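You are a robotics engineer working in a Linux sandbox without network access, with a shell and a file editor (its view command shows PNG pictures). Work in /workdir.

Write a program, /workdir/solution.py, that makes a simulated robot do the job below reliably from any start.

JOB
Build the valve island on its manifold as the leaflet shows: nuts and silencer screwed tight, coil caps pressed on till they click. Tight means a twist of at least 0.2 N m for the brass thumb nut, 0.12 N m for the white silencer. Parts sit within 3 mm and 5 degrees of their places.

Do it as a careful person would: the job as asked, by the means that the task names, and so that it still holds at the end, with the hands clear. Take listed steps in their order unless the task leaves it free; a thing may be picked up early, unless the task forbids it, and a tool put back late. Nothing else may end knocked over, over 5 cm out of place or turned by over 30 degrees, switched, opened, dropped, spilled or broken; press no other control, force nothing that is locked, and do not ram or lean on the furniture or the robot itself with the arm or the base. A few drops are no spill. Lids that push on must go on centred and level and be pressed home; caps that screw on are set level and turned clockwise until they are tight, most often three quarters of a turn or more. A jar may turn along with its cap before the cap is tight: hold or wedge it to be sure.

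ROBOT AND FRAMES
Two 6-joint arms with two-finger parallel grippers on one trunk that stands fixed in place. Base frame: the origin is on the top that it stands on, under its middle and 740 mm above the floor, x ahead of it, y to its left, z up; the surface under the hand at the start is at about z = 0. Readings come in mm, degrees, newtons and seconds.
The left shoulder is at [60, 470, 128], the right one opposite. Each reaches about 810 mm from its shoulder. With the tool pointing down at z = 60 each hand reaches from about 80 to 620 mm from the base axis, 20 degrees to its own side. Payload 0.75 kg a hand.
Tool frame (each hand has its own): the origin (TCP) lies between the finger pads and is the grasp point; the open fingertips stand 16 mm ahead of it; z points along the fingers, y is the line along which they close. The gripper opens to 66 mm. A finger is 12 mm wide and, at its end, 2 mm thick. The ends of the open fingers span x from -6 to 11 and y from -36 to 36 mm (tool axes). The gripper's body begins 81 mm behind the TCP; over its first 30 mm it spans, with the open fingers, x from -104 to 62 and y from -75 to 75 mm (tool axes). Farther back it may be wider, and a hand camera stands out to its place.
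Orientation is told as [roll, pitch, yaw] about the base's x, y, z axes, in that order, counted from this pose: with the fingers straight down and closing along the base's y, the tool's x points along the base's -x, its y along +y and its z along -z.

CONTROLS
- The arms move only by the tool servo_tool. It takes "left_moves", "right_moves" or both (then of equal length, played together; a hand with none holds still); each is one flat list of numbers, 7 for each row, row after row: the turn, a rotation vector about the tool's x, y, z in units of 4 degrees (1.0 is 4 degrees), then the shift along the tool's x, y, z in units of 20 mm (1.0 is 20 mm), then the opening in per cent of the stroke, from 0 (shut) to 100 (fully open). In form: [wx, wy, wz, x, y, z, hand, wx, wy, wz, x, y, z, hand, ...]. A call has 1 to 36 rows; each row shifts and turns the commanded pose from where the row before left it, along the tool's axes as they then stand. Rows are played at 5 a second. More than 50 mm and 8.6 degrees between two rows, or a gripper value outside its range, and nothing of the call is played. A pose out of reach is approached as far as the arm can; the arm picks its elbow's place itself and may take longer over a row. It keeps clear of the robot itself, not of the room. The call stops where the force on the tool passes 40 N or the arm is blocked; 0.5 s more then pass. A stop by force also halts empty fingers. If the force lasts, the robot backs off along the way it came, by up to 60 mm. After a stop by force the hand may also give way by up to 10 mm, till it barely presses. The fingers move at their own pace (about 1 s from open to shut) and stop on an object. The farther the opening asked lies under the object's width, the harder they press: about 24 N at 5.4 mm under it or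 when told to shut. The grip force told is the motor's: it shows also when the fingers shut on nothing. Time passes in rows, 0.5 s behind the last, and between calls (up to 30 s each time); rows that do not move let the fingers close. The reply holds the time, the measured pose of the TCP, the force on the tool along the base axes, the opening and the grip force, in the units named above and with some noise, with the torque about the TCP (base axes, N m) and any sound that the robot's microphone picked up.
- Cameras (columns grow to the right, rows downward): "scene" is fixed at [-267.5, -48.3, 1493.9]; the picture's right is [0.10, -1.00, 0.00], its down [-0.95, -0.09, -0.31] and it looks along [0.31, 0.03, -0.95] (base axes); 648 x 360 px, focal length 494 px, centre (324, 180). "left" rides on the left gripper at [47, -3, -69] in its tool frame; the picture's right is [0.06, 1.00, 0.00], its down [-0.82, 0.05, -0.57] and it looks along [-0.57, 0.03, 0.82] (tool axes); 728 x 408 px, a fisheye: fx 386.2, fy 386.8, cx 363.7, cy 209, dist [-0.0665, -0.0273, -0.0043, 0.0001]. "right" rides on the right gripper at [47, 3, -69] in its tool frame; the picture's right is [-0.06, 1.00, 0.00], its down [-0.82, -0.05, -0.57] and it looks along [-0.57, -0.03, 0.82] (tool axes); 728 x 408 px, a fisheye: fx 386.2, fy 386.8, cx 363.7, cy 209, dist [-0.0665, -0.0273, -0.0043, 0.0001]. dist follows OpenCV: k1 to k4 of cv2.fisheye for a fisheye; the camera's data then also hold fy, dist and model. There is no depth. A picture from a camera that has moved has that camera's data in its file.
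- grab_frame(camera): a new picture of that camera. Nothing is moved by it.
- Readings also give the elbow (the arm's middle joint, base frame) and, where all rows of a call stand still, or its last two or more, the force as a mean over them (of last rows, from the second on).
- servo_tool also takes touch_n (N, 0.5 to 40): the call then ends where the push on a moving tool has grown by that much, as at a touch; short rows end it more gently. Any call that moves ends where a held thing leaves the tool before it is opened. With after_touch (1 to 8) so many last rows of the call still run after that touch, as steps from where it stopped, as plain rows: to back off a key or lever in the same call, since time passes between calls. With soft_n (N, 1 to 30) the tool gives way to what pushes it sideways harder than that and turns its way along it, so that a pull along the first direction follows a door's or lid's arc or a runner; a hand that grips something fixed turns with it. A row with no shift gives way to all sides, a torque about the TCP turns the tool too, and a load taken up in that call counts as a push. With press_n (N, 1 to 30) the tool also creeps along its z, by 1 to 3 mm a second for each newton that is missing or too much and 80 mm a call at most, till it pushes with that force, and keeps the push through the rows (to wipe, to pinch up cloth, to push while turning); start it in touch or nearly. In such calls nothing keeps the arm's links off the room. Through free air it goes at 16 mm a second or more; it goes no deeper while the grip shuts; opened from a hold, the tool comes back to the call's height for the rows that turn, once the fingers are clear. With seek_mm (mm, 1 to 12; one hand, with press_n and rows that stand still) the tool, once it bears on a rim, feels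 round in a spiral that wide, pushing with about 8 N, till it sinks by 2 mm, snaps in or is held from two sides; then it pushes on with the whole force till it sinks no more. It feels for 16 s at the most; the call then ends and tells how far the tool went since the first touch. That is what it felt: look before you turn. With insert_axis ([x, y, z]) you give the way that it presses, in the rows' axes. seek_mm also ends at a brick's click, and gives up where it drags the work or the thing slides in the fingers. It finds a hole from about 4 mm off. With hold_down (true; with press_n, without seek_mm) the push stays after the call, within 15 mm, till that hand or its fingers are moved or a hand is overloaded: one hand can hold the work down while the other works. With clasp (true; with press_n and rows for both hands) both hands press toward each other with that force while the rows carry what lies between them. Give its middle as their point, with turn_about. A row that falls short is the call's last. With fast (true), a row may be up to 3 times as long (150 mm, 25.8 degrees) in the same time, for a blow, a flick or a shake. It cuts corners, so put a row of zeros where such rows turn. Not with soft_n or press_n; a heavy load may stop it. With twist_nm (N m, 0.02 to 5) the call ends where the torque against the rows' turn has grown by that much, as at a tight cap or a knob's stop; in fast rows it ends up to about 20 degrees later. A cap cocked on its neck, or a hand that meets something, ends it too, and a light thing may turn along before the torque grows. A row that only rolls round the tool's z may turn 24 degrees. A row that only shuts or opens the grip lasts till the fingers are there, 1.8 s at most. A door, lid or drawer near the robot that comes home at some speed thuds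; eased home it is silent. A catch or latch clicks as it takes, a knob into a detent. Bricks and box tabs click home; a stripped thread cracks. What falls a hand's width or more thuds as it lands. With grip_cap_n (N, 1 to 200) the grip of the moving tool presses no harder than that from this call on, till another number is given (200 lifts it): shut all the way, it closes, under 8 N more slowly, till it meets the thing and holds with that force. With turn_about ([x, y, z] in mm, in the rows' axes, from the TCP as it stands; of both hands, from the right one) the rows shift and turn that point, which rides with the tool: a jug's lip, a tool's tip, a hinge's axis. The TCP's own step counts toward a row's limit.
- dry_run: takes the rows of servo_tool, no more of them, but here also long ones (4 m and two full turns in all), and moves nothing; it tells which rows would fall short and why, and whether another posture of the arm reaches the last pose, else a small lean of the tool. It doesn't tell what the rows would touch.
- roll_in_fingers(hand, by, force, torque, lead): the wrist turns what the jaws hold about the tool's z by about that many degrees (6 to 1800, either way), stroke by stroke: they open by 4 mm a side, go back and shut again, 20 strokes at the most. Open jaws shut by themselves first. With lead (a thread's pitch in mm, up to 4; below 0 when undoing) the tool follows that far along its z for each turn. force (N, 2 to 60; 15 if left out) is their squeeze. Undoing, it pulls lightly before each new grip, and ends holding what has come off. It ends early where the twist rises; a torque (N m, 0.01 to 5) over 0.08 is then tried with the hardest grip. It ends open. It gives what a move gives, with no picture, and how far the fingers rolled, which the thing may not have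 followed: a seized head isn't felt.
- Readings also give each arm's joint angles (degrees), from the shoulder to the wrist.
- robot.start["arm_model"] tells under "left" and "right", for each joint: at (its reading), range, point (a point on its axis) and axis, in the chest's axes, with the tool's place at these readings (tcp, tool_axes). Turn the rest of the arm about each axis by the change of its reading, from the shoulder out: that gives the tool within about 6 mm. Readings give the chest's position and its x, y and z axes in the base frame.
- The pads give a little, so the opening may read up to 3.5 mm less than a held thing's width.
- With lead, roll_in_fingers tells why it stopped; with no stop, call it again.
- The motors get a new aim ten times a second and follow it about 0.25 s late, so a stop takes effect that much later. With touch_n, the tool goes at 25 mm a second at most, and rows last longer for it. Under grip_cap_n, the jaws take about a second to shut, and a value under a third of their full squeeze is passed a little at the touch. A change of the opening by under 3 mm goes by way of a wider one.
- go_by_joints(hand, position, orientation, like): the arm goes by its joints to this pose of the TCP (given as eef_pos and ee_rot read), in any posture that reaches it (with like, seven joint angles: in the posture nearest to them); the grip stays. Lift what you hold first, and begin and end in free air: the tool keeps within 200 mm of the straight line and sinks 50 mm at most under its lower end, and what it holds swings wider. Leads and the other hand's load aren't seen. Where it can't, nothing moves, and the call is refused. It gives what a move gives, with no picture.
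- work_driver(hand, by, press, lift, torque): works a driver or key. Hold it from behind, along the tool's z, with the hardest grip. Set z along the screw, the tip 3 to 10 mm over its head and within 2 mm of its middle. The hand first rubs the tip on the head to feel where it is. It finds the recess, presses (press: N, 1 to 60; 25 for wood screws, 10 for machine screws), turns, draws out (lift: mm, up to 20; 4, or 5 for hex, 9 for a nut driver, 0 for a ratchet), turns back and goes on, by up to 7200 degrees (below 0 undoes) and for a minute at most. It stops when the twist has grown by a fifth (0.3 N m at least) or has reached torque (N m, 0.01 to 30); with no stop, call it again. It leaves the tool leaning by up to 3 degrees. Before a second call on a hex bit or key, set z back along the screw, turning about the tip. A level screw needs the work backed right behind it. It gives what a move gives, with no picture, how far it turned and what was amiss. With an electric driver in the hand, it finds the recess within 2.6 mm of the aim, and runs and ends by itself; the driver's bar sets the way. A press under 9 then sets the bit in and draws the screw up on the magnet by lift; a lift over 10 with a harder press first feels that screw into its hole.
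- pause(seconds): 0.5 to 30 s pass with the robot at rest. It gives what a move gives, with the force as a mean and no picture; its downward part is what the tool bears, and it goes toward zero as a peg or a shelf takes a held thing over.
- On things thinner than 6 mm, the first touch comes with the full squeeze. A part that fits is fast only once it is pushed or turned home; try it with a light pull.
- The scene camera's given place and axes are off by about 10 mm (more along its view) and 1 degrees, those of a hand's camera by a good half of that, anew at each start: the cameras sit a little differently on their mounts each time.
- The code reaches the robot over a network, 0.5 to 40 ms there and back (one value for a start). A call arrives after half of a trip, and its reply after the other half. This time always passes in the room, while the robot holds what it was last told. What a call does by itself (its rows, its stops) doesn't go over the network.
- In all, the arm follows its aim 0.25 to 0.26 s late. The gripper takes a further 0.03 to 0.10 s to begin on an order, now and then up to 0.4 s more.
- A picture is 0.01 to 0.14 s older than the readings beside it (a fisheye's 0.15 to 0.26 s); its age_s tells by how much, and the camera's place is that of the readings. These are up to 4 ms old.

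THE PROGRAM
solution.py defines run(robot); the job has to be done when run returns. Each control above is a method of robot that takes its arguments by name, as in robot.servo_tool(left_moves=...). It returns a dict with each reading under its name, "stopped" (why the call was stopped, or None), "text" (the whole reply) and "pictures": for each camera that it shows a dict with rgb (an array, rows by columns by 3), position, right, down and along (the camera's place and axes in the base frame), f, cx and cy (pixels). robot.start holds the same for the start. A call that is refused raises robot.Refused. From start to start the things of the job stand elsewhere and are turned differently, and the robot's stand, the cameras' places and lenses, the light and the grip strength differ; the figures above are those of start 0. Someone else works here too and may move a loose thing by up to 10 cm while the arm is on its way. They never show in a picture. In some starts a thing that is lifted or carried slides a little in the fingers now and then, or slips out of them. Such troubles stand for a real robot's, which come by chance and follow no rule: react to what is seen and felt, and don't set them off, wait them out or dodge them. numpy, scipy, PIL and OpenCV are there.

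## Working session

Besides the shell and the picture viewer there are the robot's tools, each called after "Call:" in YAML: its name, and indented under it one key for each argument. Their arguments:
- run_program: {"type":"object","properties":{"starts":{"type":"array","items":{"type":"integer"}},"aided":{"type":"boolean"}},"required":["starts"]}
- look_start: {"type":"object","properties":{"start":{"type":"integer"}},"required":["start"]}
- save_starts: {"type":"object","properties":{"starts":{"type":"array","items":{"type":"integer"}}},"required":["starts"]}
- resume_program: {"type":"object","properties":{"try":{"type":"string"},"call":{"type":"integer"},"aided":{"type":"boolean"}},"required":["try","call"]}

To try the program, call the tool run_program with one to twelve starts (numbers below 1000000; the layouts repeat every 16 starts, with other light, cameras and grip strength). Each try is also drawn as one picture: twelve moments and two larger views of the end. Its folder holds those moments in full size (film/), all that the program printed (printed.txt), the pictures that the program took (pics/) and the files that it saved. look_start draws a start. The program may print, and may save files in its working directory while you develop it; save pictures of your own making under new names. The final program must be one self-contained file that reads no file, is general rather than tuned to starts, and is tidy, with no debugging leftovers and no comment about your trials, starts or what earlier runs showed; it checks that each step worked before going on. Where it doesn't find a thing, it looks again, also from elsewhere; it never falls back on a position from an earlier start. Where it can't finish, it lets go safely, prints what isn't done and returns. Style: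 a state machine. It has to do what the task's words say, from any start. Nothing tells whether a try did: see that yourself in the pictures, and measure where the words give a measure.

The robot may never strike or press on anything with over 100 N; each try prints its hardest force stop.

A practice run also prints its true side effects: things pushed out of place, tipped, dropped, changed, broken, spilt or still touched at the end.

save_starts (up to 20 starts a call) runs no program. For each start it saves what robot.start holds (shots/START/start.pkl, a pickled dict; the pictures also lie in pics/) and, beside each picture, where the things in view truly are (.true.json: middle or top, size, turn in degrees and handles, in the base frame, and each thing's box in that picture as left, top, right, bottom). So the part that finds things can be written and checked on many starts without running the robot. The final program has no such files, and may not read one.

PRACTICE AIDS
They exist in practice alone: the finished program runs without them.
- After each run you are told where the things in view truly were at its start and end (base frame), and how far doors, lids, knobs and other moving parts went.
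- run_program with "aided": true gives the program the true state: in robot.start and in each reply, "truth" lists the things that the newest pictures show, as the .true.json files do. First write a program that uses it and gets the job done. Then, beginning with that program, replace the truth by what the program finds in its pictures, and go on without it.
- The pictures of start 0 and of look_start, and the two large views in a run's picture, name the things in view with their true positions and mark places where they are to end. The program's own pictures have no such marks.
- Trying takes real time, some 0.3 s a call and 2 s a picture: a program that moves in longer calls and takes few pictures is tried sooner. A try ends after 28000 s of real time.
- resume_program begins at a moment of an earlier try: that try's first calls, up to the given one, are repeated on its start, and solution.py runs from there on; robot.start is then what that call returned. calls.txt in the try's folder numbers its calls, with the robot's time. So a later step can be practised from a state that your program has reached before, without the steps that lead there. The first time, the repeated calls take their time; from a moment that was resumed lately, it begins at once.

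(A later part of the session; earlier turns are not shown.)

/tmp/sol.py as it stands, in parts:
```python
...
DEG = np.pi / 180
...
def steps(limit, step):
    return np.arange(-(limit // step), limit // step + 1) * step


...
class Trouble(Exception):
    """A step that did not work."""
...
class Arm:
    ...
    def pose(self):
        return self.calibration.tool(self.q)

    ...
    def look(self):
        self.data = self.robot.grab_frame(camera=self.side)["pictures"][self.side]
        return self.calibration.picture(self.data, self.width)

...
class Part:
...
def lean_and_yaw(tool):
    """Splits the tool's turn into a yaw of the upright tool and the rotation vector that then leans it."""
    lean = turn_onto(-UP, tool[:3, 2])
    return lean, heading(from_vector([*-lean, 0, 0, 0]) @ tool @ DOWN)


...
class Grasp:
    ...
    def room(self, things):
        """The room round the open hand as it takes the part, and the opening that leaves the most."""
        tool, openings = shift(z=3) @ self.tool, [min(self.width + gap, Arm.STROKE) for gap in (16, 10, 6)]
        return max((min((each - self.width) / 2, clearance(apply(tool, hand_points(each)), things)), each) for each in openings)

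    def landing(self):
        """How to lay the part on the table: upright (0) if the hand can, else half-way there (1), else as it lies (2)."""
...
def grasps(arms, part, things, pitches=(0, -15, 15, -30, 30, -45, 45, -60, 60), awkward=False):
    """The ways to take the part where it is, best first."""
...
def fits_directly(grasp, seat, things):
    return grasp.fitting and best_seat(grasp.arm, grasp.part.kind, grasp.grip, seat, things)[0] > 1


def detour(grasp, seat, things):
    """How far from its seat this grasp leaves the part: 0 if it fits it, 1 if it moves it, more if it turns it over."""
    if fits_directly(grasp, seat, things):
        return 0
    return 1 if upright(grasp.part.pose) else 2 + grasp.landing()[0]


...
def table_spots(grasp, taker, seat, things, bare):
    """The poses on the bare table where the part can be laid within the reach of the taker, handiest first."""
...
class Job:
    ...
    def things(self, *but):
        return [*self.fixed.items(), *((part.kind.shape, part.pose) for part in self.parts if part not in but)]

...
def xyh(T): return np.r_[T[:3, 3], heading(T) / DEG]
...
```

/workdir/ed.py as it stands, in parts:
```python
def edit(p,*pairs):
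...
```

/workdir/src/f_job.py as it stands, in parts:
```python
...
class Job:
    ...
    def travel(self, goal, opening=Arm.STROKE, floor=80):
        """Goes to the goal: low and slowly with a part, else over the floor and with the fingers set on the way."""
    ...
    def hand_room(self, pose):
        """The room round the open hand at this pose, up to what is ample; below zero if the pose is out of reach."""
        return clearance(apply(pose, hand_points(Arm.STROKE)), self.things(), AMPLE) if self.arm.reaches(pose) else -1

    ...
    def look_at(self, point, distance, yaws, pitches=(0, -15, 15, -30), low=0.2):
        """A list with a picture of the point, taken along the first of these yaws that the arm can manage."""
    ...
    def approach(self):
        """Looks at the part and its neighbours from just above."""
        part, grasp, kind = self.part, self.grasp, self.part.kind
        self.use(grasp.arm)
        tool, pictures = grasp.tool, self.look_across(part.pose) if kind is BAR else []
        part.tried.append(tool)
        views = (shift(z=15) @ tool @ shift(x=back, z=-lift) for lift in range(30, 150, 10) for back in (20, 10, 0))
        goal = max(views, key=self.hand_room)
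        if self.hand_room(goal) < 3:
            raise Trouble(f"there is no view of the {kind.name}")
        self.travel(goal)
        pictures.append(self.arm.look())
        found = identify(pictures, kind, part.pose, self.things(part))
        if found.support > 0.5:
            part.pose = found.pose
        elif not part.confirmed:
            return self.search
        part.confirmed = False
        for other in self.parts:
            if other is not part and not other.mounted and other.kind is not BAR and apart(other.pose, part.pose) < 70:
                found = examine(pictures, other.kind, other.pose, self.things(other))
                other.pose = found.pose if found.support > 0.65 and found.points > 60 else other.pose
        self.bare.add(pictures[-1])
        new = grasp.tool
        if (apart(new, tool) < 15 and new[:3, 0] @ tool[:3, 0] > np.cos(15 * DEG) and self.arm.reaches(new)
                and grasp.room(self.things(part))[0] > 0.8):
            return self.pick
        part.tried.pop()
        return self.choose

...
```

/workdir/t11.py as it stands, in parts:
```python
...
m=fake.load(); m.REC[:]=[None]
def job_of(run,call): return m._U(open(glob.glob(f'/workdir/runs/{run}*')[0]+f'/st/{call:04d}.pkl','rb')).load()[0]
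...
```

```bash
cd /workdir && python3 - <<'E'
from ed import edit
edit('f_job.py',('''        if self.hand_room(goal) < 3:
            raise Trouble(f"there is no view of the {kind.name}")
        self.travel(goal)
        pictures.append(self.arm.look())
''','''        if self.hand_room(goal) > 3:
            self.travel(goal)
            pictures.append(self.arm.look())
        else:
            pictures += self.look_at(part.pose[:3, 3], 170, lean_and_yaw(tool)[1] + np.array([0, 50, -50, 100, -100]) * DEG)
        if not pictures:
            raise Trouble(f"there is no view of the {kind.name}")
'''))
E
export OMP_NUM_THREADS=1 OPENBLAS_NUM_THREADS=1; python3 t46.py 26 & python3 t46.py 40; wait
python3 build.py extra=x_drop.py only="{27:range(8),28:[11,0,4,12,16,1,5,13,17],29:[0,3,4,7,8,9,10,11],30:[2,6,14,18,3,7,15,19]}" drops="{27:{0:[4],1:[6],2:['near'],4:[3],5:[6],6:['near'],7:[8]},28:{11:[4],12:[4],16:[4],13:[7],17:[6]},29:{4:[5],7:[7],8:[4],9:[4],10:[6],11:[7]},30:{6:[2],14:[6],18:[8],7:[5],15:[2.5],19:['near']}}"; cp -r src src_025
```

```text
40 coil [ -24. -233.   14.] tilt 90 rSM sim 89 cpu 10
26 coil [  77. -203.   12.] tilt 90 rSrSrSM sim 184 cpu 14
2172 lines
```

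Call:
run_program:
  starts: [27,28,29,30,102,42]
  aided: true

```text
start 27: the program ran to its end; ended at 754 s after 281 calls; force stops 0; side effects: none; picture: runs/025_start27/film.png
truly, at the start (base frame, mm): green seal plate middle [430.0, 339.0, 16.0], turned -90.0 degrees; blue valve middle [330.0, 382.0, 32.0], turned 84.0 degrees; black coil middle [275.0, -358.0, 15.0], turned 158.0 degrees; green seal plate middle [430.0, 283.0, 16.0], turned -90.0 degrees; silver valve middle [457.0, 50.0, 32.0], turned -70.0 degrees; black coil middle [449.0, -170.0, 15.0], turned 118.0 degrees; green seal plate middle [430.0, 227.0, 16.0], turned -90.0 degrees; silver valve middle [277.0, 261.0, 32.0], turned 69.0 degrees; black coil middle [403.0, -300.0, 15.0], turned 119.0 degrees; green seal plate middle [430.0, 171.0, 16.0], turned -90.0 degrees; blue valve middle [578.0, 220.0, 32.0], turned -102.0 degrees; black coil middle [543.0, -510.0, 15.0], turned -31.0 degrees; clamp bar middle [281.0, -129.0, 6.0], turned -72.0 degrees; yellow coil cap middle [323.0, -470.0, 7.0], turned -88.0 degrees; yellow coil cap middle [351.0, -401.0, 7.0], turned 151.0 degrees; yellow coil cap middle [104.0, -267.0, 7.0], turned 135.0 degrees
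truly, at the end (base frame, mm): green seal plate middle [430.0, 339.0, 16.0], turned -90.0 degrees; blue valve middle [330.0, 382.0, 32.0], turned 84.0 degrees; black coil middle [275.0, -358.0, 15.0], turned 158.0 degrees; green seal plate middle [430.0, 283.0, 16.0], turned -90.0 degrees; silver valve middle [457.0, 50.0, 32.0], turned -70.0 degrees; black coil middle [449.0, -170.0, 15.0], turned 118.0 degrees; green seal plate middle [430.0, 227.0, 16.0], turned -90.0 degrees; silver valve middle [277.0, 261.0, 32.0], turned 69.0 degrees; black coil middle [403.0, -300.0, 15.0], turned 119.0 degrees; green seal plate middle [383.0, 49.0, 34.0], turned 150.0 degrees; blue valve middle [578.0, 220.0, 32.0], turned -102.0 degrees; black coil middle [543.0, -510.0, 15.0], turned -31.0 degrees; clamp bar middle [281.0, -129.0, 6.0], turned -72.0 degrees; yellow coil cap middle [323.0, -470.0, 7.0], turned -88.0 degrees; yellow coil cap middle [351.0, -401.0, 7.0], turned 151.0 degrees; yellow coil cap middle [104.0, -267.0, 7.0], turned 135.0 degrees
Trouble: injected: the held thing left the tool
The seal plate does not sit on its seat.
Trouble: no seal plate can be taken
Trouble: no seal plate can be taken
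Trouble: no seal plate can be taken
Trouble: no seal plate can be taken
Trouble: no seal plate can be taken
Trouble: no seal plate can be taken
Not done: seal plate, seal plate, seal plate, seal plate, blue valve, silver valve, silver valve, blue valve
real 1081 cpu 447 calls 281

start 28: the program ran to its end; ended at 1755 s after 687 calls; force stops 0; side effects: none; picture: runs/025_start28/film.png
truly, at the start (base frame, mm): green seal plate middle [430.0, 439.0, 16.0], turned -90.0 degrees; blue valve middle [266.0, 210.0, 32.0], turned 164.0 degrees; black coil middle [286.0, -281.0, 15.0], turned -72.0 degrees; green seal plate middle [430.0, 383.0, 16.0], turned -90.0 degrees; silver valve middle [201.0, 400.0, 32.0], turned -85.0 degrees; black coil middle [463.0, -217.0, 15.0], turned 114.0 degrees; green seal plate middle [430.0, 327.0, 16.0], turned -90.0 degrees; silver valve middle [462.0, 172.0, 32.0], turned 162.0 degrees; black coil middle [327.0, -357.0, 15.0], turned 67.0 degrees; green seal plate middle [432.0, 274.0, 16.0], turned -89.0 degrees; blue valve middle [571.0, 340.0, 32.0], turned 115.0 degrees; black coil middle [288.0, -181.0, 15.0], turned -115.0 degrees; clamp bar middle [201.0, 59.0, 4.0], turned -82.0 degrees; yellow coil cap middle [390.0, -358.0, 7.0], turned -15.0 degrees; yellow coil cap middle [451.0, 38.0, 7.0], turned -16.0 degrees; yellow coil cap middle [484.0, -270.0, 7.0], turned 129.0 degrees
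truly, at the end (base frame, mm): green seal plate middle [430.0, 439.0, 16.0], turned -90.0 degrees; blue valve middle [370.0, 117.0, 67.0], turned -90.0 degrees; black coil middle [286.0, -281.0, 15.0], turned -72.0 degrees; green seal plate middle [430.0, 383.0, 16.0], turned -90.0 degrees; silver valve middle [201.0, 400.0, 32.0], turned -85.0 degrees; black coil middle [463.0, -217.0, 15.0], turned 114.0 degrees; green seal plate middle [430.0, 327.0, 16.0], turned -90.0 degrees; silver valve middle [462.0, 172.0, 32.0], turned 162.0 degrees; black coil middle [327.0, -357.0, 15.0], turned 67.0 degrees; green seal plate middle [370.0, 117.0, 34.0], turned -90.0 degrees; blue valve middle [571.0, 340.0, 32.0], turned 115.0 degrees; black coil middle [381.0, 118.0, 74.0], turned -90.0 degrees; clamp bar middle [201.0, 59.0, 4.0], turned -82.0 degrees; yellow coil cap middle [390.0, -358.0, 7.0], turned -15.0 degrees; yellow coil cap middle [387.0, 117.0, 97.0], turned -68.0 degrees; yellow coil cap middle [484.0, -270.0, 7.0], turned 129.0 degrees
Trouble: injected: the held thing left the tool
The silencer does not sit on its seat.
Trouble: the fingers missed the silencer
The silencer does not sit on its seat.
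Trouble: injected: the held thing left the tool
Trouble: injected: the held thing left the tool
The coil cap does not sit on its seat.
Trouble: no seal plate can be taken
Trouble: no seal plate can be taken
Trouble: no seal plate can be taken
Trouble: no seal plate can be taken
Trouble: no seal plate can be taken
Trouble: no seal plate can be taken
Trouble: no seal plate can be taken
Not done: seal plate, silver valve, coil, coil cap
real 2271 cpu 1087 calls 687

start 29: the program ran to its end; ended at 1251 s after 596 calls; force stops 0; side effects: none; picture: runs/025_start29/film.png
truly, at the start (base frame, mm): green seal plate middle [380.0, 339.0, 16.0], turned -90.0 degrees; blue valve middle [237.0, 167.0, 32.0], turned -71.0 degrees; black coil middle [485.0, -412.0, 15.0], turned 3.0 degrees; green seal plate middle [380.0, 283.0, 16.0], turned -90.0 degrees; silver valve middle [101.0, 270.0, 32.0], turned -31.0 degrees; black coil middle [203.0, -373.0, 15.0], turned 112.0 degrees; green seal plate middle [379.0, 233.0, 16.0], turned -91.0 degrees; silver valve middle [527.0, 289.0, 32.0], turned -96.0 degrees; black coil middle [400.0, -142.0, 15.0], turned -59.0 degrees; green seal plate middle [381.0, 185.0, 16.0], turned -87.0 degrees; blue valve middle [237.0, 249.0, 32.0], turned -61.0 degrees; black coil middle [121.0, -271.0, 15.0], turned 81.0 degrees; clamp bar middle [195.0, -55.0, 12.0], turned -90.0 degrees; yellow coil cap middle [296.0, -265.0, 7.0], turned -10.0 degrees; yellow coil cap middle [384.0, -365.0, 7.0], turned 148.0 degrees; yellow coil cap middle [186.0, -261.0, 7.0], turned -43.0 degrees
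truly, at the end (base frame, mm): green seal plate middle [380.0, 339.0, 16.0], turned -90.0 degrees; blue valve middle [320.0, 17.0, 67.0], turned -90.0 degrees; black coil middle [485.0, -412.0, 15.0], turned 3.0 degrees; green seal plate middle [380.0, 283.0, 16.0], turned -90.0 degrees; silver valve middle [101.0, 270.0, 32.0], turned -31.0 degrees; black coil middle [203.0, -373.0, 15.0], turned 112.0 degrees; green seal plate middle [320.0, -127.0, 34.0], turned 90.0 degrees; silver valve middle [527.0, 289.0, 32.0], turned -96.0 degrees; black coil middle [400.0, -142.0, 15.0], turned -59.0 degrees; green seal plate middle [321.0, 17.0, 34.0], turned -91.0 degrees; blue valve middle [320.0, -127.0, 67.0], turned -90.0 degrees; black coil middle [121.0, -271.0, 15.0], turned 81.0 degrees; clamp bar middle [297.0, -56.0, 63.0], turned -90.0 degrees; yellow coil cap middle [296.0, -265.0, 7.0], turned -10.0 degrees; yellow coil cap middle [384.0, -365.0, 7.0], turned 148.0 degrees; yellow coil cap middle [186.0, -261.0, 7.0], turned -43.0 degrees
Trouble: injected: the held thing left the tool
Trouble: injected: the held thing left the tool
Trouble: injected: the held thing left the tool
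The clamp bar does not sit on its seat.
Trouble: injected: the held thing left the tool
Trouble: injected: the held thing left the tool
Trouble: injected: the held thing left the tool
The valve island is built.
real 1161 cpu 216 calls 596

start 30: the program ran to its end; ended at 1411 s after 491 calls; force stops 0; side effects: none; picture: runs/025_start30/film.png
truly, at the start (base frame, mm): green seal plate middle [380.0, 339.0, 16.0], turned -90.0 degrees; blue valve middle [104.0, 317.0, 32.0], turned -158.0 degrees; black coil middle [114.0, 78.0, 15.0], turned 135.0 degrees; green seal plate middle [379.0, 280.0, 16.0], turned -91.0 degrees; silver valve middle [563.0, 333.0, 32.0], turned -7.0 degrees; black coil middle [412.0, -549.0, 15.0], turned -143.0 degrees; green seal plate middle [380.0, 227.0, 16.0], turned -90.0 degrees; silver valve middle [242.0, 276.0, 32.0], turned 144.0 degrees; black coil middle [511.0, -369.0, 15.0], turned -142.0 degrees; green seal plate middle [379.0, 170.0, 16.0], turned -90.0 degrees; blue valve middle [183.0, 172.0, 32.0], turned 37.0 degrees; black coil middle [322.0, -322.0, 15.0], turned 171.0 degrees; clamp bar middle [234.0, -50.0, 4.0], turned -85.0 degrees; yellow coil cap middle [44.0, -203.0, 7.0], turned 108.0 degrees; yellow coil cap middle [239.0, -352.0, 7.0], turned -120.0 degrees; yellow coil cap middle [390.0, -365.0, 7.0], turned 3.0 degrees
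truly, at the end (base frame, mm): green seal plate middle [380.0, 339.0, 16.0], turned -90.0 degrees; blue valve middle [104.0, 317.0, 32.0], turned -158.0 degrees; black coil middle [114.0, 78.0, 15.0], turned 135.0 degrees; green seal plate middle [379.0, 280.0, 16.0], turned -91.0 degrees; silver valve middle [563.0, 333.0, 32.0], turned -7.0 degrees; black coil middle [412.0, -549.0, 15.0], turned -143.0 degrees; green seal plate middle [380.0, 227.0, 16.0], turned -90.0 degrees; silver valve middle [320.0, -79.0, 67.0], turned -90.0 degrees; black coil middle [511.0, -369.0, 15.0], turned -142.0 degrees; green seal plate middle [320.0, -79.0, 34.0], turned 90.0 degrees; blue valve middle [183.0, 172.0, 32.0], turned 37.0 degrees; black coil middle [331.0, -78.0, 76.0], turned -94.0 degrees; clamp bar middle [234.0, -50.0, 4.0], turned -85.0 degrees; yellow coil cap middle [44.0, -203.0, 7.0], turned 108.0 degrees; yellow coil cap middle [239.0, -352.0, 7.0], turned -120.0 degrees; yellow coil cap middle [390.0, -365.0, 7.0], turned 3.0 degrees
Trouble: injected: the held thing left the tool
Trouble: injected: the held thing left the tool
Trouble: injected: the held thing left the tool
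Trouble: no seal plate can be taken
Trouble: no seal plate can be taken
Trouble: no seal plate can be taken
Trouble: no seal plate can be taken
Trouble: no seal plate can be taken
Trouble: no seal plate can be taken
Trouble: no seal plate can be taken
Not done: seal plate, blue valve, coil, coil cap
real 1921 cpu 943 calls 491

start 102: the program ran to its end; ended at 1635 s after 837 calls; force stops 0; side effects: none; picture: runs/025_start102/film.png
truly, at the start (base frame, mm): green seal plate middle [430.0, 432.0, 16.0], turned -90.0 degrees; blue valve middle [239.0, 354.0, 32.0], turned 56.0 degrees; black coil middle [367.0, -173.0, 15.0], turned -109.0 degrees; green seal plate middle [430.0, 383.0, 16.0], turned -90.0 degrees; silver valve middle [267.0, 442.0, 32.0], turned -9.0 degrees; black coil middle [438.0, -212.0, 15.0], turned -14.0 degrees; green seal plate middle [430.0, 327.0, 16.0], turned -90.0 degrees; silver valve middle [466.0, 172.0, 32.0], turned -18.0 degrees; black coil middle [313.0, -281.0, 15.0], turned 6.0 degrees; green seal plate middle [430.0, 271.0, 16.0], turned -90.0 degrees; blue valve middle [329.0, 293.0, 32.0], turned 105.0 degrees; black coil middle [128.0, -366.0, 15.0], turned 90.0 degrees; clamp bar middle [236.0, 63.0, 12.0], turned -90.0 degrees; yellow coil cap middle [391.0, -357.0, 7.0], turned -106.0 degrees; yellow coil cap middle [240.0, -320.0, 7.0], turned -110.0 degrees; yellow coil cap middle [450.0, 67.0, 7.0], turned -26.0 degrees
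truly, at the end (base frame, mm): green seal plate middle [370.0, -27.0, 34.0], turned -90.0 degrees; blue valve middle [370.0, -27.0, 67.0], turned -91.0 degrees; black coil middle [381.0, 118.0, 74.0], turned -90.0 degrees; green seal plate middle [371.0, 21.0, 34.0], turned -90.0 degrees; silver valve middle [369.0, 21.0, 67.0], turned -90.0 degrees; black coil middle [381.0, 70.0, 74.0], turned -90.0 degrees; silver valve middle [370.0, 69.0, 67.0], turned -90.0 degrees; black coil middle [381.0, 22.0, 74.0], turned -90.0 degrees; green seal plate middle [370.0, 117.0, 34.0], turned -90.0 degrees; blue valve middle [370.0, 117.0, 67.0], turned -90.0 degrees; black coil middle [381.0, -27.0, 74.0], turned -90.0 degrees; clamp bar middle [348.0, 46.0, 63.0], turned -90.0 degrees; yellow coil cap middle [387.0, -27.0, 97.0], turned -137.0 degrees; yellow coil cap middle [386.0, 21.0, 97.0], turned -82.0 degrees; yellow coil cap middle [387.0, 117.0, 97.0], turned 153.0 degrees; yellow coil cap middle [387.0, 69.0, 97.0], turned -84.0 degrees
The valve island is built.
real 1407 cpu 206 calls 837

start 42: the program ran to its end; ended at 1623 s after 878 calls; force stops 0; side effects: none; picture: runs/025_start42/film.png
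truly, at the start (base frame, mm): green seal plate middle [330.0, 339.0, 16.0], turned -90.0 degrees; blue valve middle [90.0, 267.0, 32.0], turned 148.0 degrees; black coil middle [340.0, -165.0, 15.0], turned -92.0 degrees; green seal plate middle [330.0, 283.0, 16.0], turned -90.0 degrees; silver valve middle [171.0, 350.0, 32.0], turned -178.0 degrees; black coil middle [280.0, -441.0, 15.0], turned -12.0 degrees; green seal plate middle [331.0, 230.0, 16.0], turned -87.0 degrees; silver valve middle [351.0, 84.0, 32.0], turned 161.0 degrees; black coil middle [2.0, -301.0, 15.0], turned 88.0 degrees; green seal plate middle [330.0, 171.0, 16.0], turned -90.0 degrees; blue valve middle [232.0, 386.0, 32.0], turned -31.0 degrees; black coil middle [211.0, -399.0, 15.0], turned 35.0 degrees; clamp bar middle [141.0, -53.0, 12.0], turned -88.0 degrees; yellow coil cap middle [77.0, -129.0, 7.0], turned 138.0 degrees; yellow coil cap middle [297.0, -346.0, 7.0], turned 171.0 degrees; yellow coil cap middle [196.0, -184.0, 7.0], turned -78.0 degrees
truly, at the end (base frame, mm): green seal plate middle [270.0, -126.0, 34.0], turned -90.0 degrees; blue valve middle [270.0, 17.0, 67.0], turned -90.0 degrees; black coil middle [282.0, 17.0, 74.0], turned -90.0 degrees; green seal plate middle [270.0, -79.0, 34.0], turned -90.0 degrees; silver valve middle [270.0, -79.0, 67.0], turned -90.0 degrees; black coil middle [282.0, -79.0, 74.0], turned -90.0 degrees; silver valve middle [270.0, -31.0, 67.0], turned -90.0 degrees; black coil middle [282.0, -30.0, 74.0], turned -90.0 degrees; green seal plate middle [271.0, 17.0, 34.0], turned -90.0 degrees; blue valve middle [270.0, -127.0, 67.0], turned -90.0 degrees; black coil middle [281.0, -126.0, 74.0], turned -90.0 degrees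; clamp bar middle [248.0, -54.0, 63.0], turned -90.0 degrees; yellow coil cap middle [287.0, -31.0, 97.0], turned 138.0 degrees; yellow coil cap middle [287.0, -79.0, 97.0], turned 171.0 degrees; yellow coil cap middle [287.0, 17.0, 97.0], turned -78.0 degrees; yellow coil cap middle [287.0, -127.0, 97.0], turned 26.0 degrees
Trouble: the right arm fell short
Trouble: the right arm fell short
Trouble: the right arm fell short
The valve island is built.
real 1459 cpu 231 calls 878
```

```bash
cd /workdir; for s in 27 28 30; do echo "--- $s"; grep -E "^==|^!!|DROP|found" runs/025_start$s/trace.txt | cut -c1-150 | awk '!/== (approach|pick|choose)/ || 0' | tail -n +9 | head -70; done
```

```text
--- 27
  found silencer [-134. -400.   -1.    0.] 2.2s
  found silver valve [-94. 316.   2. 159.] [ 85. 104.   1.  21.] 3.6s
== mount @114 real 289 cpu 67 seal plate[ 0. 72.] part [ 59.27 226.5   13.61  -0.  ]
DROP 214.4 seal plate [-2.91 73.35 53.   -0.2 ]
!!  mount Trouble('injected: the held thing left the tool')
== recover @116 real 292 cpu 68 seal plate[ 0. 72.] part [ 59.27 226.5   13.61  -0.  ]
== check @118 real 294 cpu 68 seal plate[ 0. 72.] part [-2.91 73.45 53.   -0.2 ]
== search @125 real 302 cpu 69 seal plate[ 0. 72.] part [-2.91 73.45 53.   -0.2 ]
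== search @137 real 325 cpu 75 seal plate[ 0. 72.] part [ 13.31 103.53  30.78  59.88]
!!  choose Trouble('no seal plate can be taken')
== recover @159 real 445 cpu 133 seal plate[ 0. 72.] part [ 12.42 103.78  31.29  59.95]
== search @161 real 448 cpu 133 seal plate[ 0. 72.] part [ 12.42 103.78  31.29  59.95]
!!  choose Trouble('no seal plate can be taken')
== recover @183 real 574 cpu 191 seal plate[ 0. 72.] part [ 59.29 282.58  13.55   0.05]
== search @185 real 578 cpu 191 seal plate[ 0. 72.] part [ 59.29 282.58  13.55   0.05]
!!  choose Trouble('no seal plate can be taken')
== recover @207 real 709 cpu 256 seal plate[ 0. 72.] part [ 57.97 338.3   16.52   0.  ]
== search @209 real 712 cpu 256 seal plate[ 0. 72.] part [ 57.97 338.3   16.52   0.  ]
!!  choose Trouble('no seal plate can be taken')
== recover @231 real 845 cpu 319 seal plate[ 0. 72.] part [ 59.83 282.26  13.34   0.01]
== search @233 real 848 cpu 319 seal plate[ 0. 72.] part [ 59.83 282.26  13.34   0.01]
!!  choose Trouble('no seal plate can be taken')
== recover @255 real 946 cpu 380 seal plate[ 0. 72.] part [ 59.87 282.23  13.3    0.08]
== search @257 real 949 cpu 380 seal plate[ 0. 72.] part [ 59.87 282.23  13.3    0.08]
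!!  choose Trouble('no seal plate can be taken')
== finish @279 real 1077 cpu 447 seal plate[ 0. 72.] part [ 57.56 393.63  15.76   0.02]
--- 28
  found silencer [-136. -165.    0.   -0.] 2.2s
  found silver valve [-168.  358.   -1.    5.] [  94.  128.   -2. -109.] 3.7s
  found coil cap [-100. -404.   -0.    0.] [ 108. -320.   -1.   -0.] 4.3s
  found coil [ -53. -403.   -2.  157.] [ -79. -326.   -0.   17.] 26.1s
== mount @151 real 427 cpu 120 silencer[  27. -120.] part [-136.57 -162.89   -1.61   -0.  ]
DROP 295.9 silencer [  27.98 -119.7    44.72    0.26]
!!  mount Trouble('injected: the held thing left the tool')
== recover @153 real 430 cpu 121 silencer[  27. -120.] part [-136.57 -162.89   -1.61   -0.  ]
== check @155 real 432 cpu 121 silencer[  27. -120.] part [  27.88 -120.01   44.72    0.27]
== search @162 real 440 cpu 122 silencer[  27. -120.] part [  27.88 -120.01   44.72    0.27]
== search @174 real 467 cpu 132 silencer[  27. -120.] part [ 152.08 -108.56   10.34  121.69]
== mount @197 real 629 cpu 207 silencer[  27. -120.] part [ 150.29 -106.51    7.86  116.18]
== screw @208 real 646 cpu 209 silencer[  27. -120.] part [  28.82 -117.82   29.94  -90.15]
!!  screw Trouble('the fingers missed the silencer')
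== recover @214 real 654 cpu 209 silencer[  27. -120.] part [  28.82 -117.82   29.94  -90.15]
== check @216 real 656 cpu 209 silencer[  27. -120.] part [  28.82 -117.82   29.94  -90.15]
== search @224 real 669 cpu 210 silencer[  27. -120.] part [  28.82 -117.82   29.94  -90.15]
== search @236 real 790 cpu 284 silencer[  27. -120.] part [  26.85 -117.22   42.2    55.57]
== mount @260 real 915 cpu 351 silencer[  27. -120.] part [  26.02 -115.92   42.38   55.8 ]
== screw @269 real 928 cpu 352 silencer[  27. -120.] part [  24.83 -120.85   25.11   60.47]
== tighten @291 real 959 cpu 353 silencer[  27. -120.] part [  24.83 -120.85   25.11   60.47]
== check @298 real 965 cpu 353 silencer[  27. -120.] part [  24.83 -120.85   25.11   60.47]
== mount @311 real 978 cpu 355 seal plate[ 0. 72.] part [ 63.59 228.26  12.49   0.78]
== check @319 real 987 cpu 356 seal plate[ 0. 72.] part [-0.6  71.65 33.57 -0.18]
== mount @332 real 1004 cpu 358 blue valve[ 0. 72.] part [-103.89  165.76    0.31 -106.14]
== check @340 real 1016 cpu 360 blue valve[ 0. 72.] part [ 0.32 71.53 35.62 -0.01]
== put_down @353 real 1031 cpu 362 coil[17. 72.] part [ -79.06 -228.18   -1.84  -24.92]
DROP 753.3 coil [-209.4   -58.03   22.89    0.19]
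!!  put_down Trouble('injected: the held thing left the tool')
== recover @355 real 1034 cpu 363 coil[17. 72.] part [ -79.06 -228.18   -1.84  -24.92]
== search @357 real 1036 cpu 363 coil[17. 72.] part [-209.89  -58.96    0.      0.18]
== mount @381 real 1091 cpu 376 coil[17. 72.] part [-225.01  -71.16    1.2   112.32]
== check @394 real 1108 cpu 377 coil[17. 72.] part [16.47 72.08 58.07  0.04]
== mount @405 real 1123 cpu 380 coil cap[17. 72.] part [81.63 -8.34 -1.34 -0.  ]
DROP 850.7 coil cap [ 18.51  71.08 116.96  -0.03]
!!  mount Trouble('injected: the held thing left the tool')
== recover @407 real 1126 cpu 381 coil cap[17. 72.] part [81.63 -8.34 -1.34 -0.  ]
== check @409 real 1128 cpu 381 coil cap[17. 72.] part [ 16.88  69.44 116.99  -0.36]
== search @416 real 1137 cpu 382 coil cap[17. 72.] part [ 16.88  69.44 116.99  -0.36]
== search @428 real 1164 cpu 391 coil cap[17. 72.] part [ 27.65 -10.84  32.52  -0.  ]
== survey @440 real 1258 cpu 455 coil cap[17. 72.] part 
  found coil cap 2.0s
  found coil cap 4.1s
== mount @521 real 1517 cpu 591 coil cap[17. 72.] part [  1.61   4.99  34.2  -98.2 ]
== check @530 real 1527 cpu 592 coil cap[17. 72.] part [ 17.24  70.83  91.18 -60.11]
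!!  choose Trouble('no seal plate can be taken')
== recover @541 real 1620 cpu 661 seal plate[ 0. 24.] part [ 61.67 396.13  12.61  -0.02]
== search @543 real 1623 cpu 661 seal plate[ 0. 24.] part [ 61.67 396.13  12.61  -0.02]
!!  choose Trouble('no seal plate can be taken')
== recover @565 real 1733 cpu 735 seal plate[ 0. 24.] part [ 62.85 340.38   6.61  -0.11]
== search @567 real 1736 cpu 735 seal plate[ 0. 24.] part [ 62.85 340.38   6.61  -0.11]
!!  choose Trouble('no seal plate can be taken')
== recover @589 real 1839 cpu 804 seal plate[ 0. 24.] part [ 61.81 395.69  12.6  180.  ]
== search @591 real 1842 cpu 804 seal plate[ 0. 24.] part [ 61.81 395.69  12.6  180.  ]
!!  choose Trouble('no seal plate can be taken')
== recover @613 real 1955 cpu 881 seal plate[ 0. 24.] part [ 61.71 339.36  12.24  -0.05]
== search @615 real 1958 cpu 881 seal plate[ 0. 24.] part [ 61.71 339.36  12.24  -0.05]
!!  choose Trouble('no seal plate can be taken')
== recover @637 real 2058 cpu 949 seal plate[ 0. 24.] part [ 61.89 395.34  12.17 179.57]
== search @639 real 2062 cpu 949 seal plate[ 0. 24.] part [ 61.89 395.34  12.17 179.57]
!!  choose Trouble('no seal plate can be taken')
== recover @661 real 2166 cpu 1019 seal plate[ 0. 24.] part [ 61.91 339.26  12.2   -0.02]
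== search @663 real 2169 cpu 1019 seal plate[ 0. 24.] part [ 61.91 339.26  12.2   -0.02]
!!  choose Trouble('no seal plate can be taken')
== finish @685 real 2268 cpu 1087 seal plate[ 0. 24.] part [ 61.5  395.29  12.44  -0.  ]
--- 30
  found silencer 3.5s
  found silver valve [ -79.  330.   -1. -126.] 7.2s
  found coil cap [  67. -314.   -0.   -0.] 4.4s
  found coil [ 191. -322.   -2.  -53.] [  -2. -277.   -1. -101.] 24.8s
  found silencer [  23. -424.   -2.   -0.] 5.1s
  found silver valve [242. 386.   2.  83.] 9.2s
== put_down @151 real 448 cpu 141 seal plate[  0. -24.] part [ 58.78 225.    13.25  -0.06]
== mount @170 real 471 cpu 144 seal plate[  0. -24.] part [-171.61   23.57    0.98  -90.33]
== check @178 real 480 cpu 144 seal plate[  0. -24.] part [  -1.35  -23.29   31.63 -179.94]
== put_down @191 real 496 cpu 147 silver valve[  0. -24.] part [ -77.96  330.98   -0.26 -126.3 ]
DROP 365.6 silver valve [ -94.7   280.38   24.02 -120.44]
!!  put_down Trouble('injected: the held thing left the tool')
== recover @193 real 498 cpu 147 silver valve[  0. -24.] part [ -77.96  330.98   -0.26 -126.3 ]
== search @195 real 499 cpu 147 silver valve[  0. -24.] part [ -94.75  280.42    0.   -120.34]
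== search @207 real 528 cpu 157 silver valve[  0. -24.] part [ -78.18  329.9     0.6  -125.98]
== put_down @229 real 690 cpu 230 silver valve[  0. -24.] part [ -77.87  329.94    1.04 -126.23]
== search @235 real 699 cpu 231 silver valve[  0. -24.] part [-193.73   24.56    0.    -89.79]
== mount @259 real 874 cpu 325 silver valve[  0. -24.] part [-195.59   26.37    3.92  -89.77]
== check @269 real 886 cpu 326 silver valve[  0. -24.] part [ -0.31 -23.4   35.84   0.07]
== mount @281 real 903 cpu 330 coil[ 17. -24.] part [  -0.28 -273.28   -2.59  -98.45]
DROP 594.8 coil [ 18.5  -25.98 107.37   0.2 ]
!!  mount Trouble('injected: the held thing left the tool')
== recover @285 real 910 cpu 331 coil[ 17. -24.] part [  -0.28 -273.28   -2.59  -98.45]
== check @287 real 911 cpu 331 coil[ 17. -24.] part [ 18.74 -25.83 106.86   0.21]
== search @292 real 926 cpu 338 coil cap[ 17. -24.] part [ -68.46 -189.66    0.6    -0.  ]
  found coil cap [  12. -222.    0.    0.] 0.5s
== mount @314 real 959 cpu 347 coil cap[ 17. -24.] part [  11.36 -221.64   -1.53    0.  ]
DROP 658.7 coil cap [ 17.37 -23.67 114.82 -89.48]
!!  mount Trouble('injected: the held thing left the tool')
== recover @319 real 966 cpu 348 coil cap[ 17. -24.] part [  11.36 -221.64   -1.53    0.  ]
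== check @321 real 968 cpu 348 coil cap[ 17. -24.] part [ 17.37 -23.54 115.3  -89.48]
== press @324 real 971 cpu 348 coil cap[ 17. -24.] part [ 16.98 -23.91  89.91 -90.01]
== check @332 real 979 cpu 349 coil cap[ 17. -24.] part [ 16.98 -23.91  89.91 -90.01]
!!  choose Trouble('no seal plate can be taken')
== recover @343 real 1105 cpu 421 seal plate[  0. -72.] part [ 58.27 392.54  19.9   -0.05]
== search @345 real 1108 cpu 421 seal plate[  0. -72.] part [ 58.27 392.54  19.9   -0.05]
!!  choose Trouble('no seal plate can be taken')
== recover @369 real 1255 cpu 509 seal plate[  0. -72.] part [ 57.55 335.02  18.53  -0.85]
== search @371 real 1259 cpu 509 seal plate[  0. -72.] part [ 57.55 335.02  18.53  -0.85]
!!  choose Trouble('no seal plate can be taken')
== recover @393 real 1394 cpu 594 seal plate[  0. -72.] part [ 59.26 392.74  13.84   0.02]
== search @395 real 1397 cpu 594 seal plate[  0. -72.] part [ 59.26 392.74  13.84   0.02]
!!  choose Trouble('no seal plate can be taken')
== recover @417 real 1531 cpu 683 seal plate[  0. -72.] part [ 58.54 334.28  13.79  -0.56]
== search @419 real 1535 cpu 683 seal plate[  0. -72.] part [ 58.54 334.28  13.79  -0.56]
!!  choose Trouble('no seal plate can be taken')
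== recover @441 real 1660 cpu 769 seal plate[  0. -72.] part [  59.19  393.28   13.72 -180.  ]
== search @443 real 1664 cpu 769 seal plate[  0. -72.] part [  59.19  393.28   13.72 -180.  ]
!!  choose Trouble('no seal plate can be taken')
== recover @465 real 1787 cpu 855 seal plate[  0. -72.] part [ 58.85 334.94  13.81 179.31]
== search @467 real 1791 cpu 855 seal plate[  0. -72.] part [ 58.85 334.94  13.81 179.31]
!!  choose Trouble('no seal plate can be taken')
== finish @489 real 1917 cpu 942 seal plate[  0. -72.] part [  59.2   393.47   13.27 -179.86]
```

View /workdir/runs/025_start27/film.png

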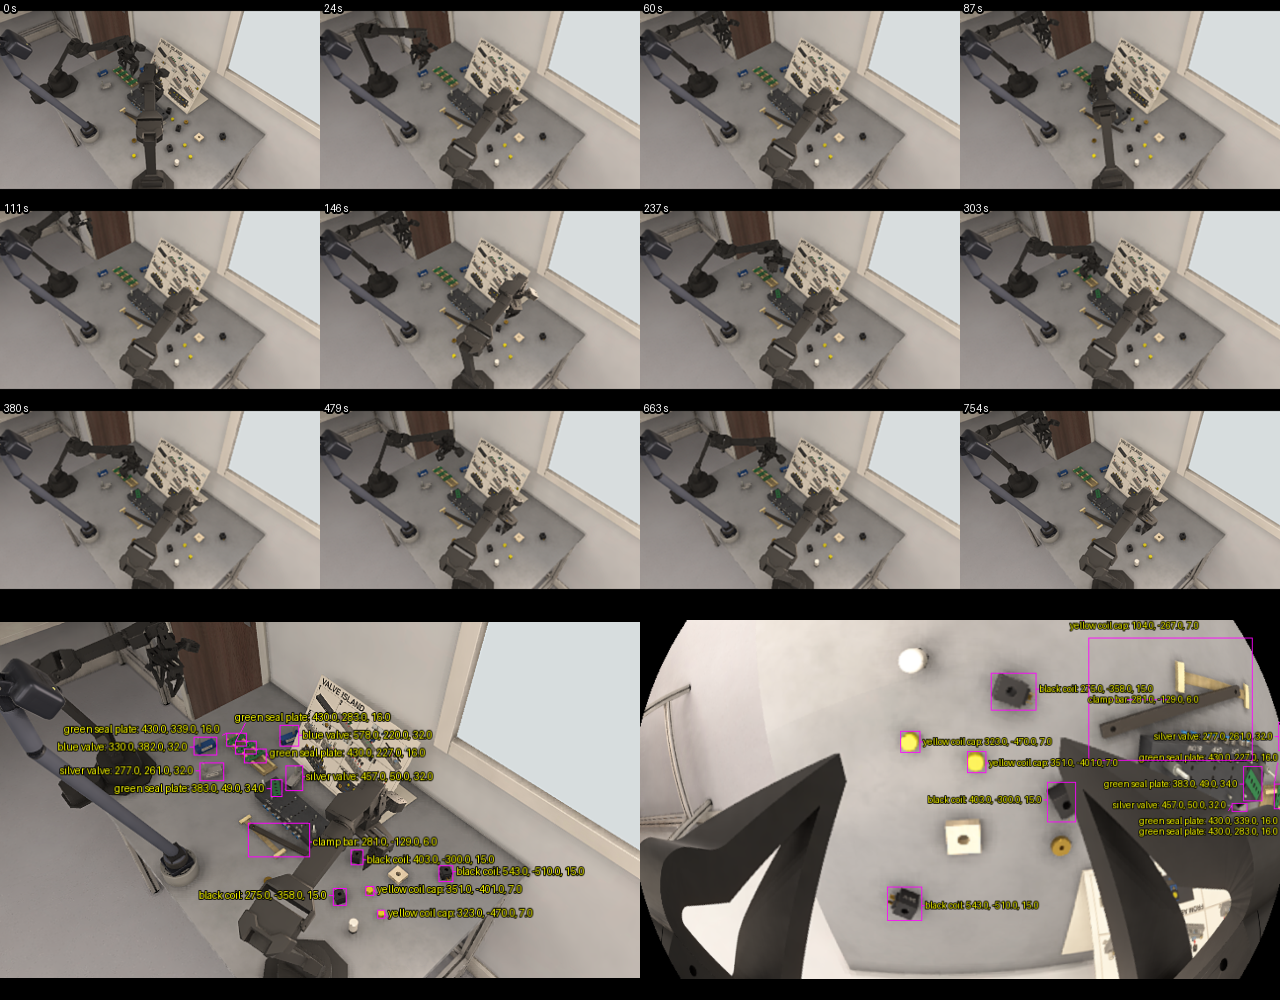

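```bash
cd /workdir && ls runs/025_start27/st | head -20 | tr '\n' ' '; cat > t48.py <<'E'
from t11 import *
import itertools,time
job=job_of('025_start27',149); part=job.part; kind,seat=job.steps[0]
print(part.pose.round(2))
for aw in (False,True):
    G=m.grasps(job.arms,part,job.things(part),awkward=aw); print(aw,len(G))
    for g in G[:6]:
        print(g.arm.side,f'{g.score:.1f} fit {g.fitting} direct {m.fits_directly(g,seat,job.things(part))} room {g.room(job.things(part))} landing {g.landing()[0]}')
g=G[0]; things=job.things(part); taker=job.arms[0]
for pose in itertools.islice(m.table_spots(g,taker,seat,things,job.bare),5):
    H=m.grasps([taker],m.Part(kind,pose),things,())
    print(m.xyh(pose),[(round(h.score,1),m.detour(h,seat,things)) for h in H])
print([(p.kind.name,m.xyh(p.pose).round()) for p in job.parts])
E
python3 t48.py
```

```text
0000.pkl 0062.pkl 0100.pkl 0101.pkl 0106.pkl 0114.pkl 0116.pkl 0118.pkl 0125.pkl 0137.pkl 0149.pkl 0159.pkl 0161.pkl 0173.pkl 0183.pkl 0185.pkl 0197.pkl 0207.pkl 0209.pkl 0221.pkl [[  0.5   -0.87   0.    12.42]
 [  0.87   0.5   -0.   103.78]
 [  0.     0.     1.    31.29]
 [  0.     0.     0.     1.  ]]
False 0
True 128
left 0.8 fit False direct False room (np.float64(3.288311804039182), 42) landing 0
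left -1.1 fit False direct False room (np.float64(1.3508626912571766), 32) landing 0
left -1.1 fit False direct False room (np.float64(1.3053803564810411), 32) landing 0
left -1.3 fit False direct False room (np.float64(3.029492758936655), 42) landing 0
right -1.3 fit False direct False room (np.float64(3.029492758936655), 36) landing 0
left -1.3 fit False direct False room (np.float64(3.029492758936655), 43) landing 0
[-90. 176.   0.  60.] [(6.0, 0), (6.0, 0), (4.1, 0), (4.1, 0), (4.1, 0), (4.1, 0)]
[ -90.  176.    0. -120.] [(6.0, 0), (6.0, 0), (4.1, 0), (4.1, 0), (4.1, 0), (4.1, 0)]
[-98. 168.   0.  60.] [(6.0, 0), (6.0, 0), (4.1, 0), (4.1, 0), (4.1, 0), (4.1, 0)]
[-98. 168.   0.  90.] [(6.0, 0), (np.float64(4.7), 0), (4.1, 0), (4.1, 0), (4.1, 0), (np.float64(2.1), 0)]
[ -98.  168.    0. -120.] [(6.0, 0), (6.0, 0), (4.1, 0), (4.1, 0), (4.1, 0), (4.1, 0)]
[('seal plate', array([ 59., 283.,  14.,   0.])), ('seal plate', array([ 58., 394.,  16.,   0.])), ('seal plate', array([ 58., 338.,  17.,   0.])), ('blue valve', array([208., 275.,   1., -12.])), ('blue valve', array([-41., 436.,   2., 175.])), ('coil cap', array([  53., -175.,   -0.,    0.])), ('coil cap', array([-266., -213.,   -1.,   -0.])), ('coil cap', array([ -18., -347.,   -1.,    0.])), ('coil cap', array([ -46., -417.,   -2.,    0.])), ('brass nut', array([-209., -140.,   -1.,    0.])), ('brass nut', array([  96., -244.,   -1.,    0.])), ('clamp bar', array([-89., -74.,   1., 108.])), ('coil', array([ 178., -451.,   -2.,   58.])), ('coil', array([  30., -247.,   -3., -150.])), ('coil', array([  75., -118.,   -1., -152.])), ('coil', array([ -96., -309.,   -1., -113.])), ('silencer', array([-134., -400.,   -1.,    0.])), ('silver valve', array([-94., 316.,   2., 159.])), ('silver valve', array([ 85., 104.,   1.,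  21.])), ('seal plate', array([ 12., 104.,  31.,  60.]))]
```

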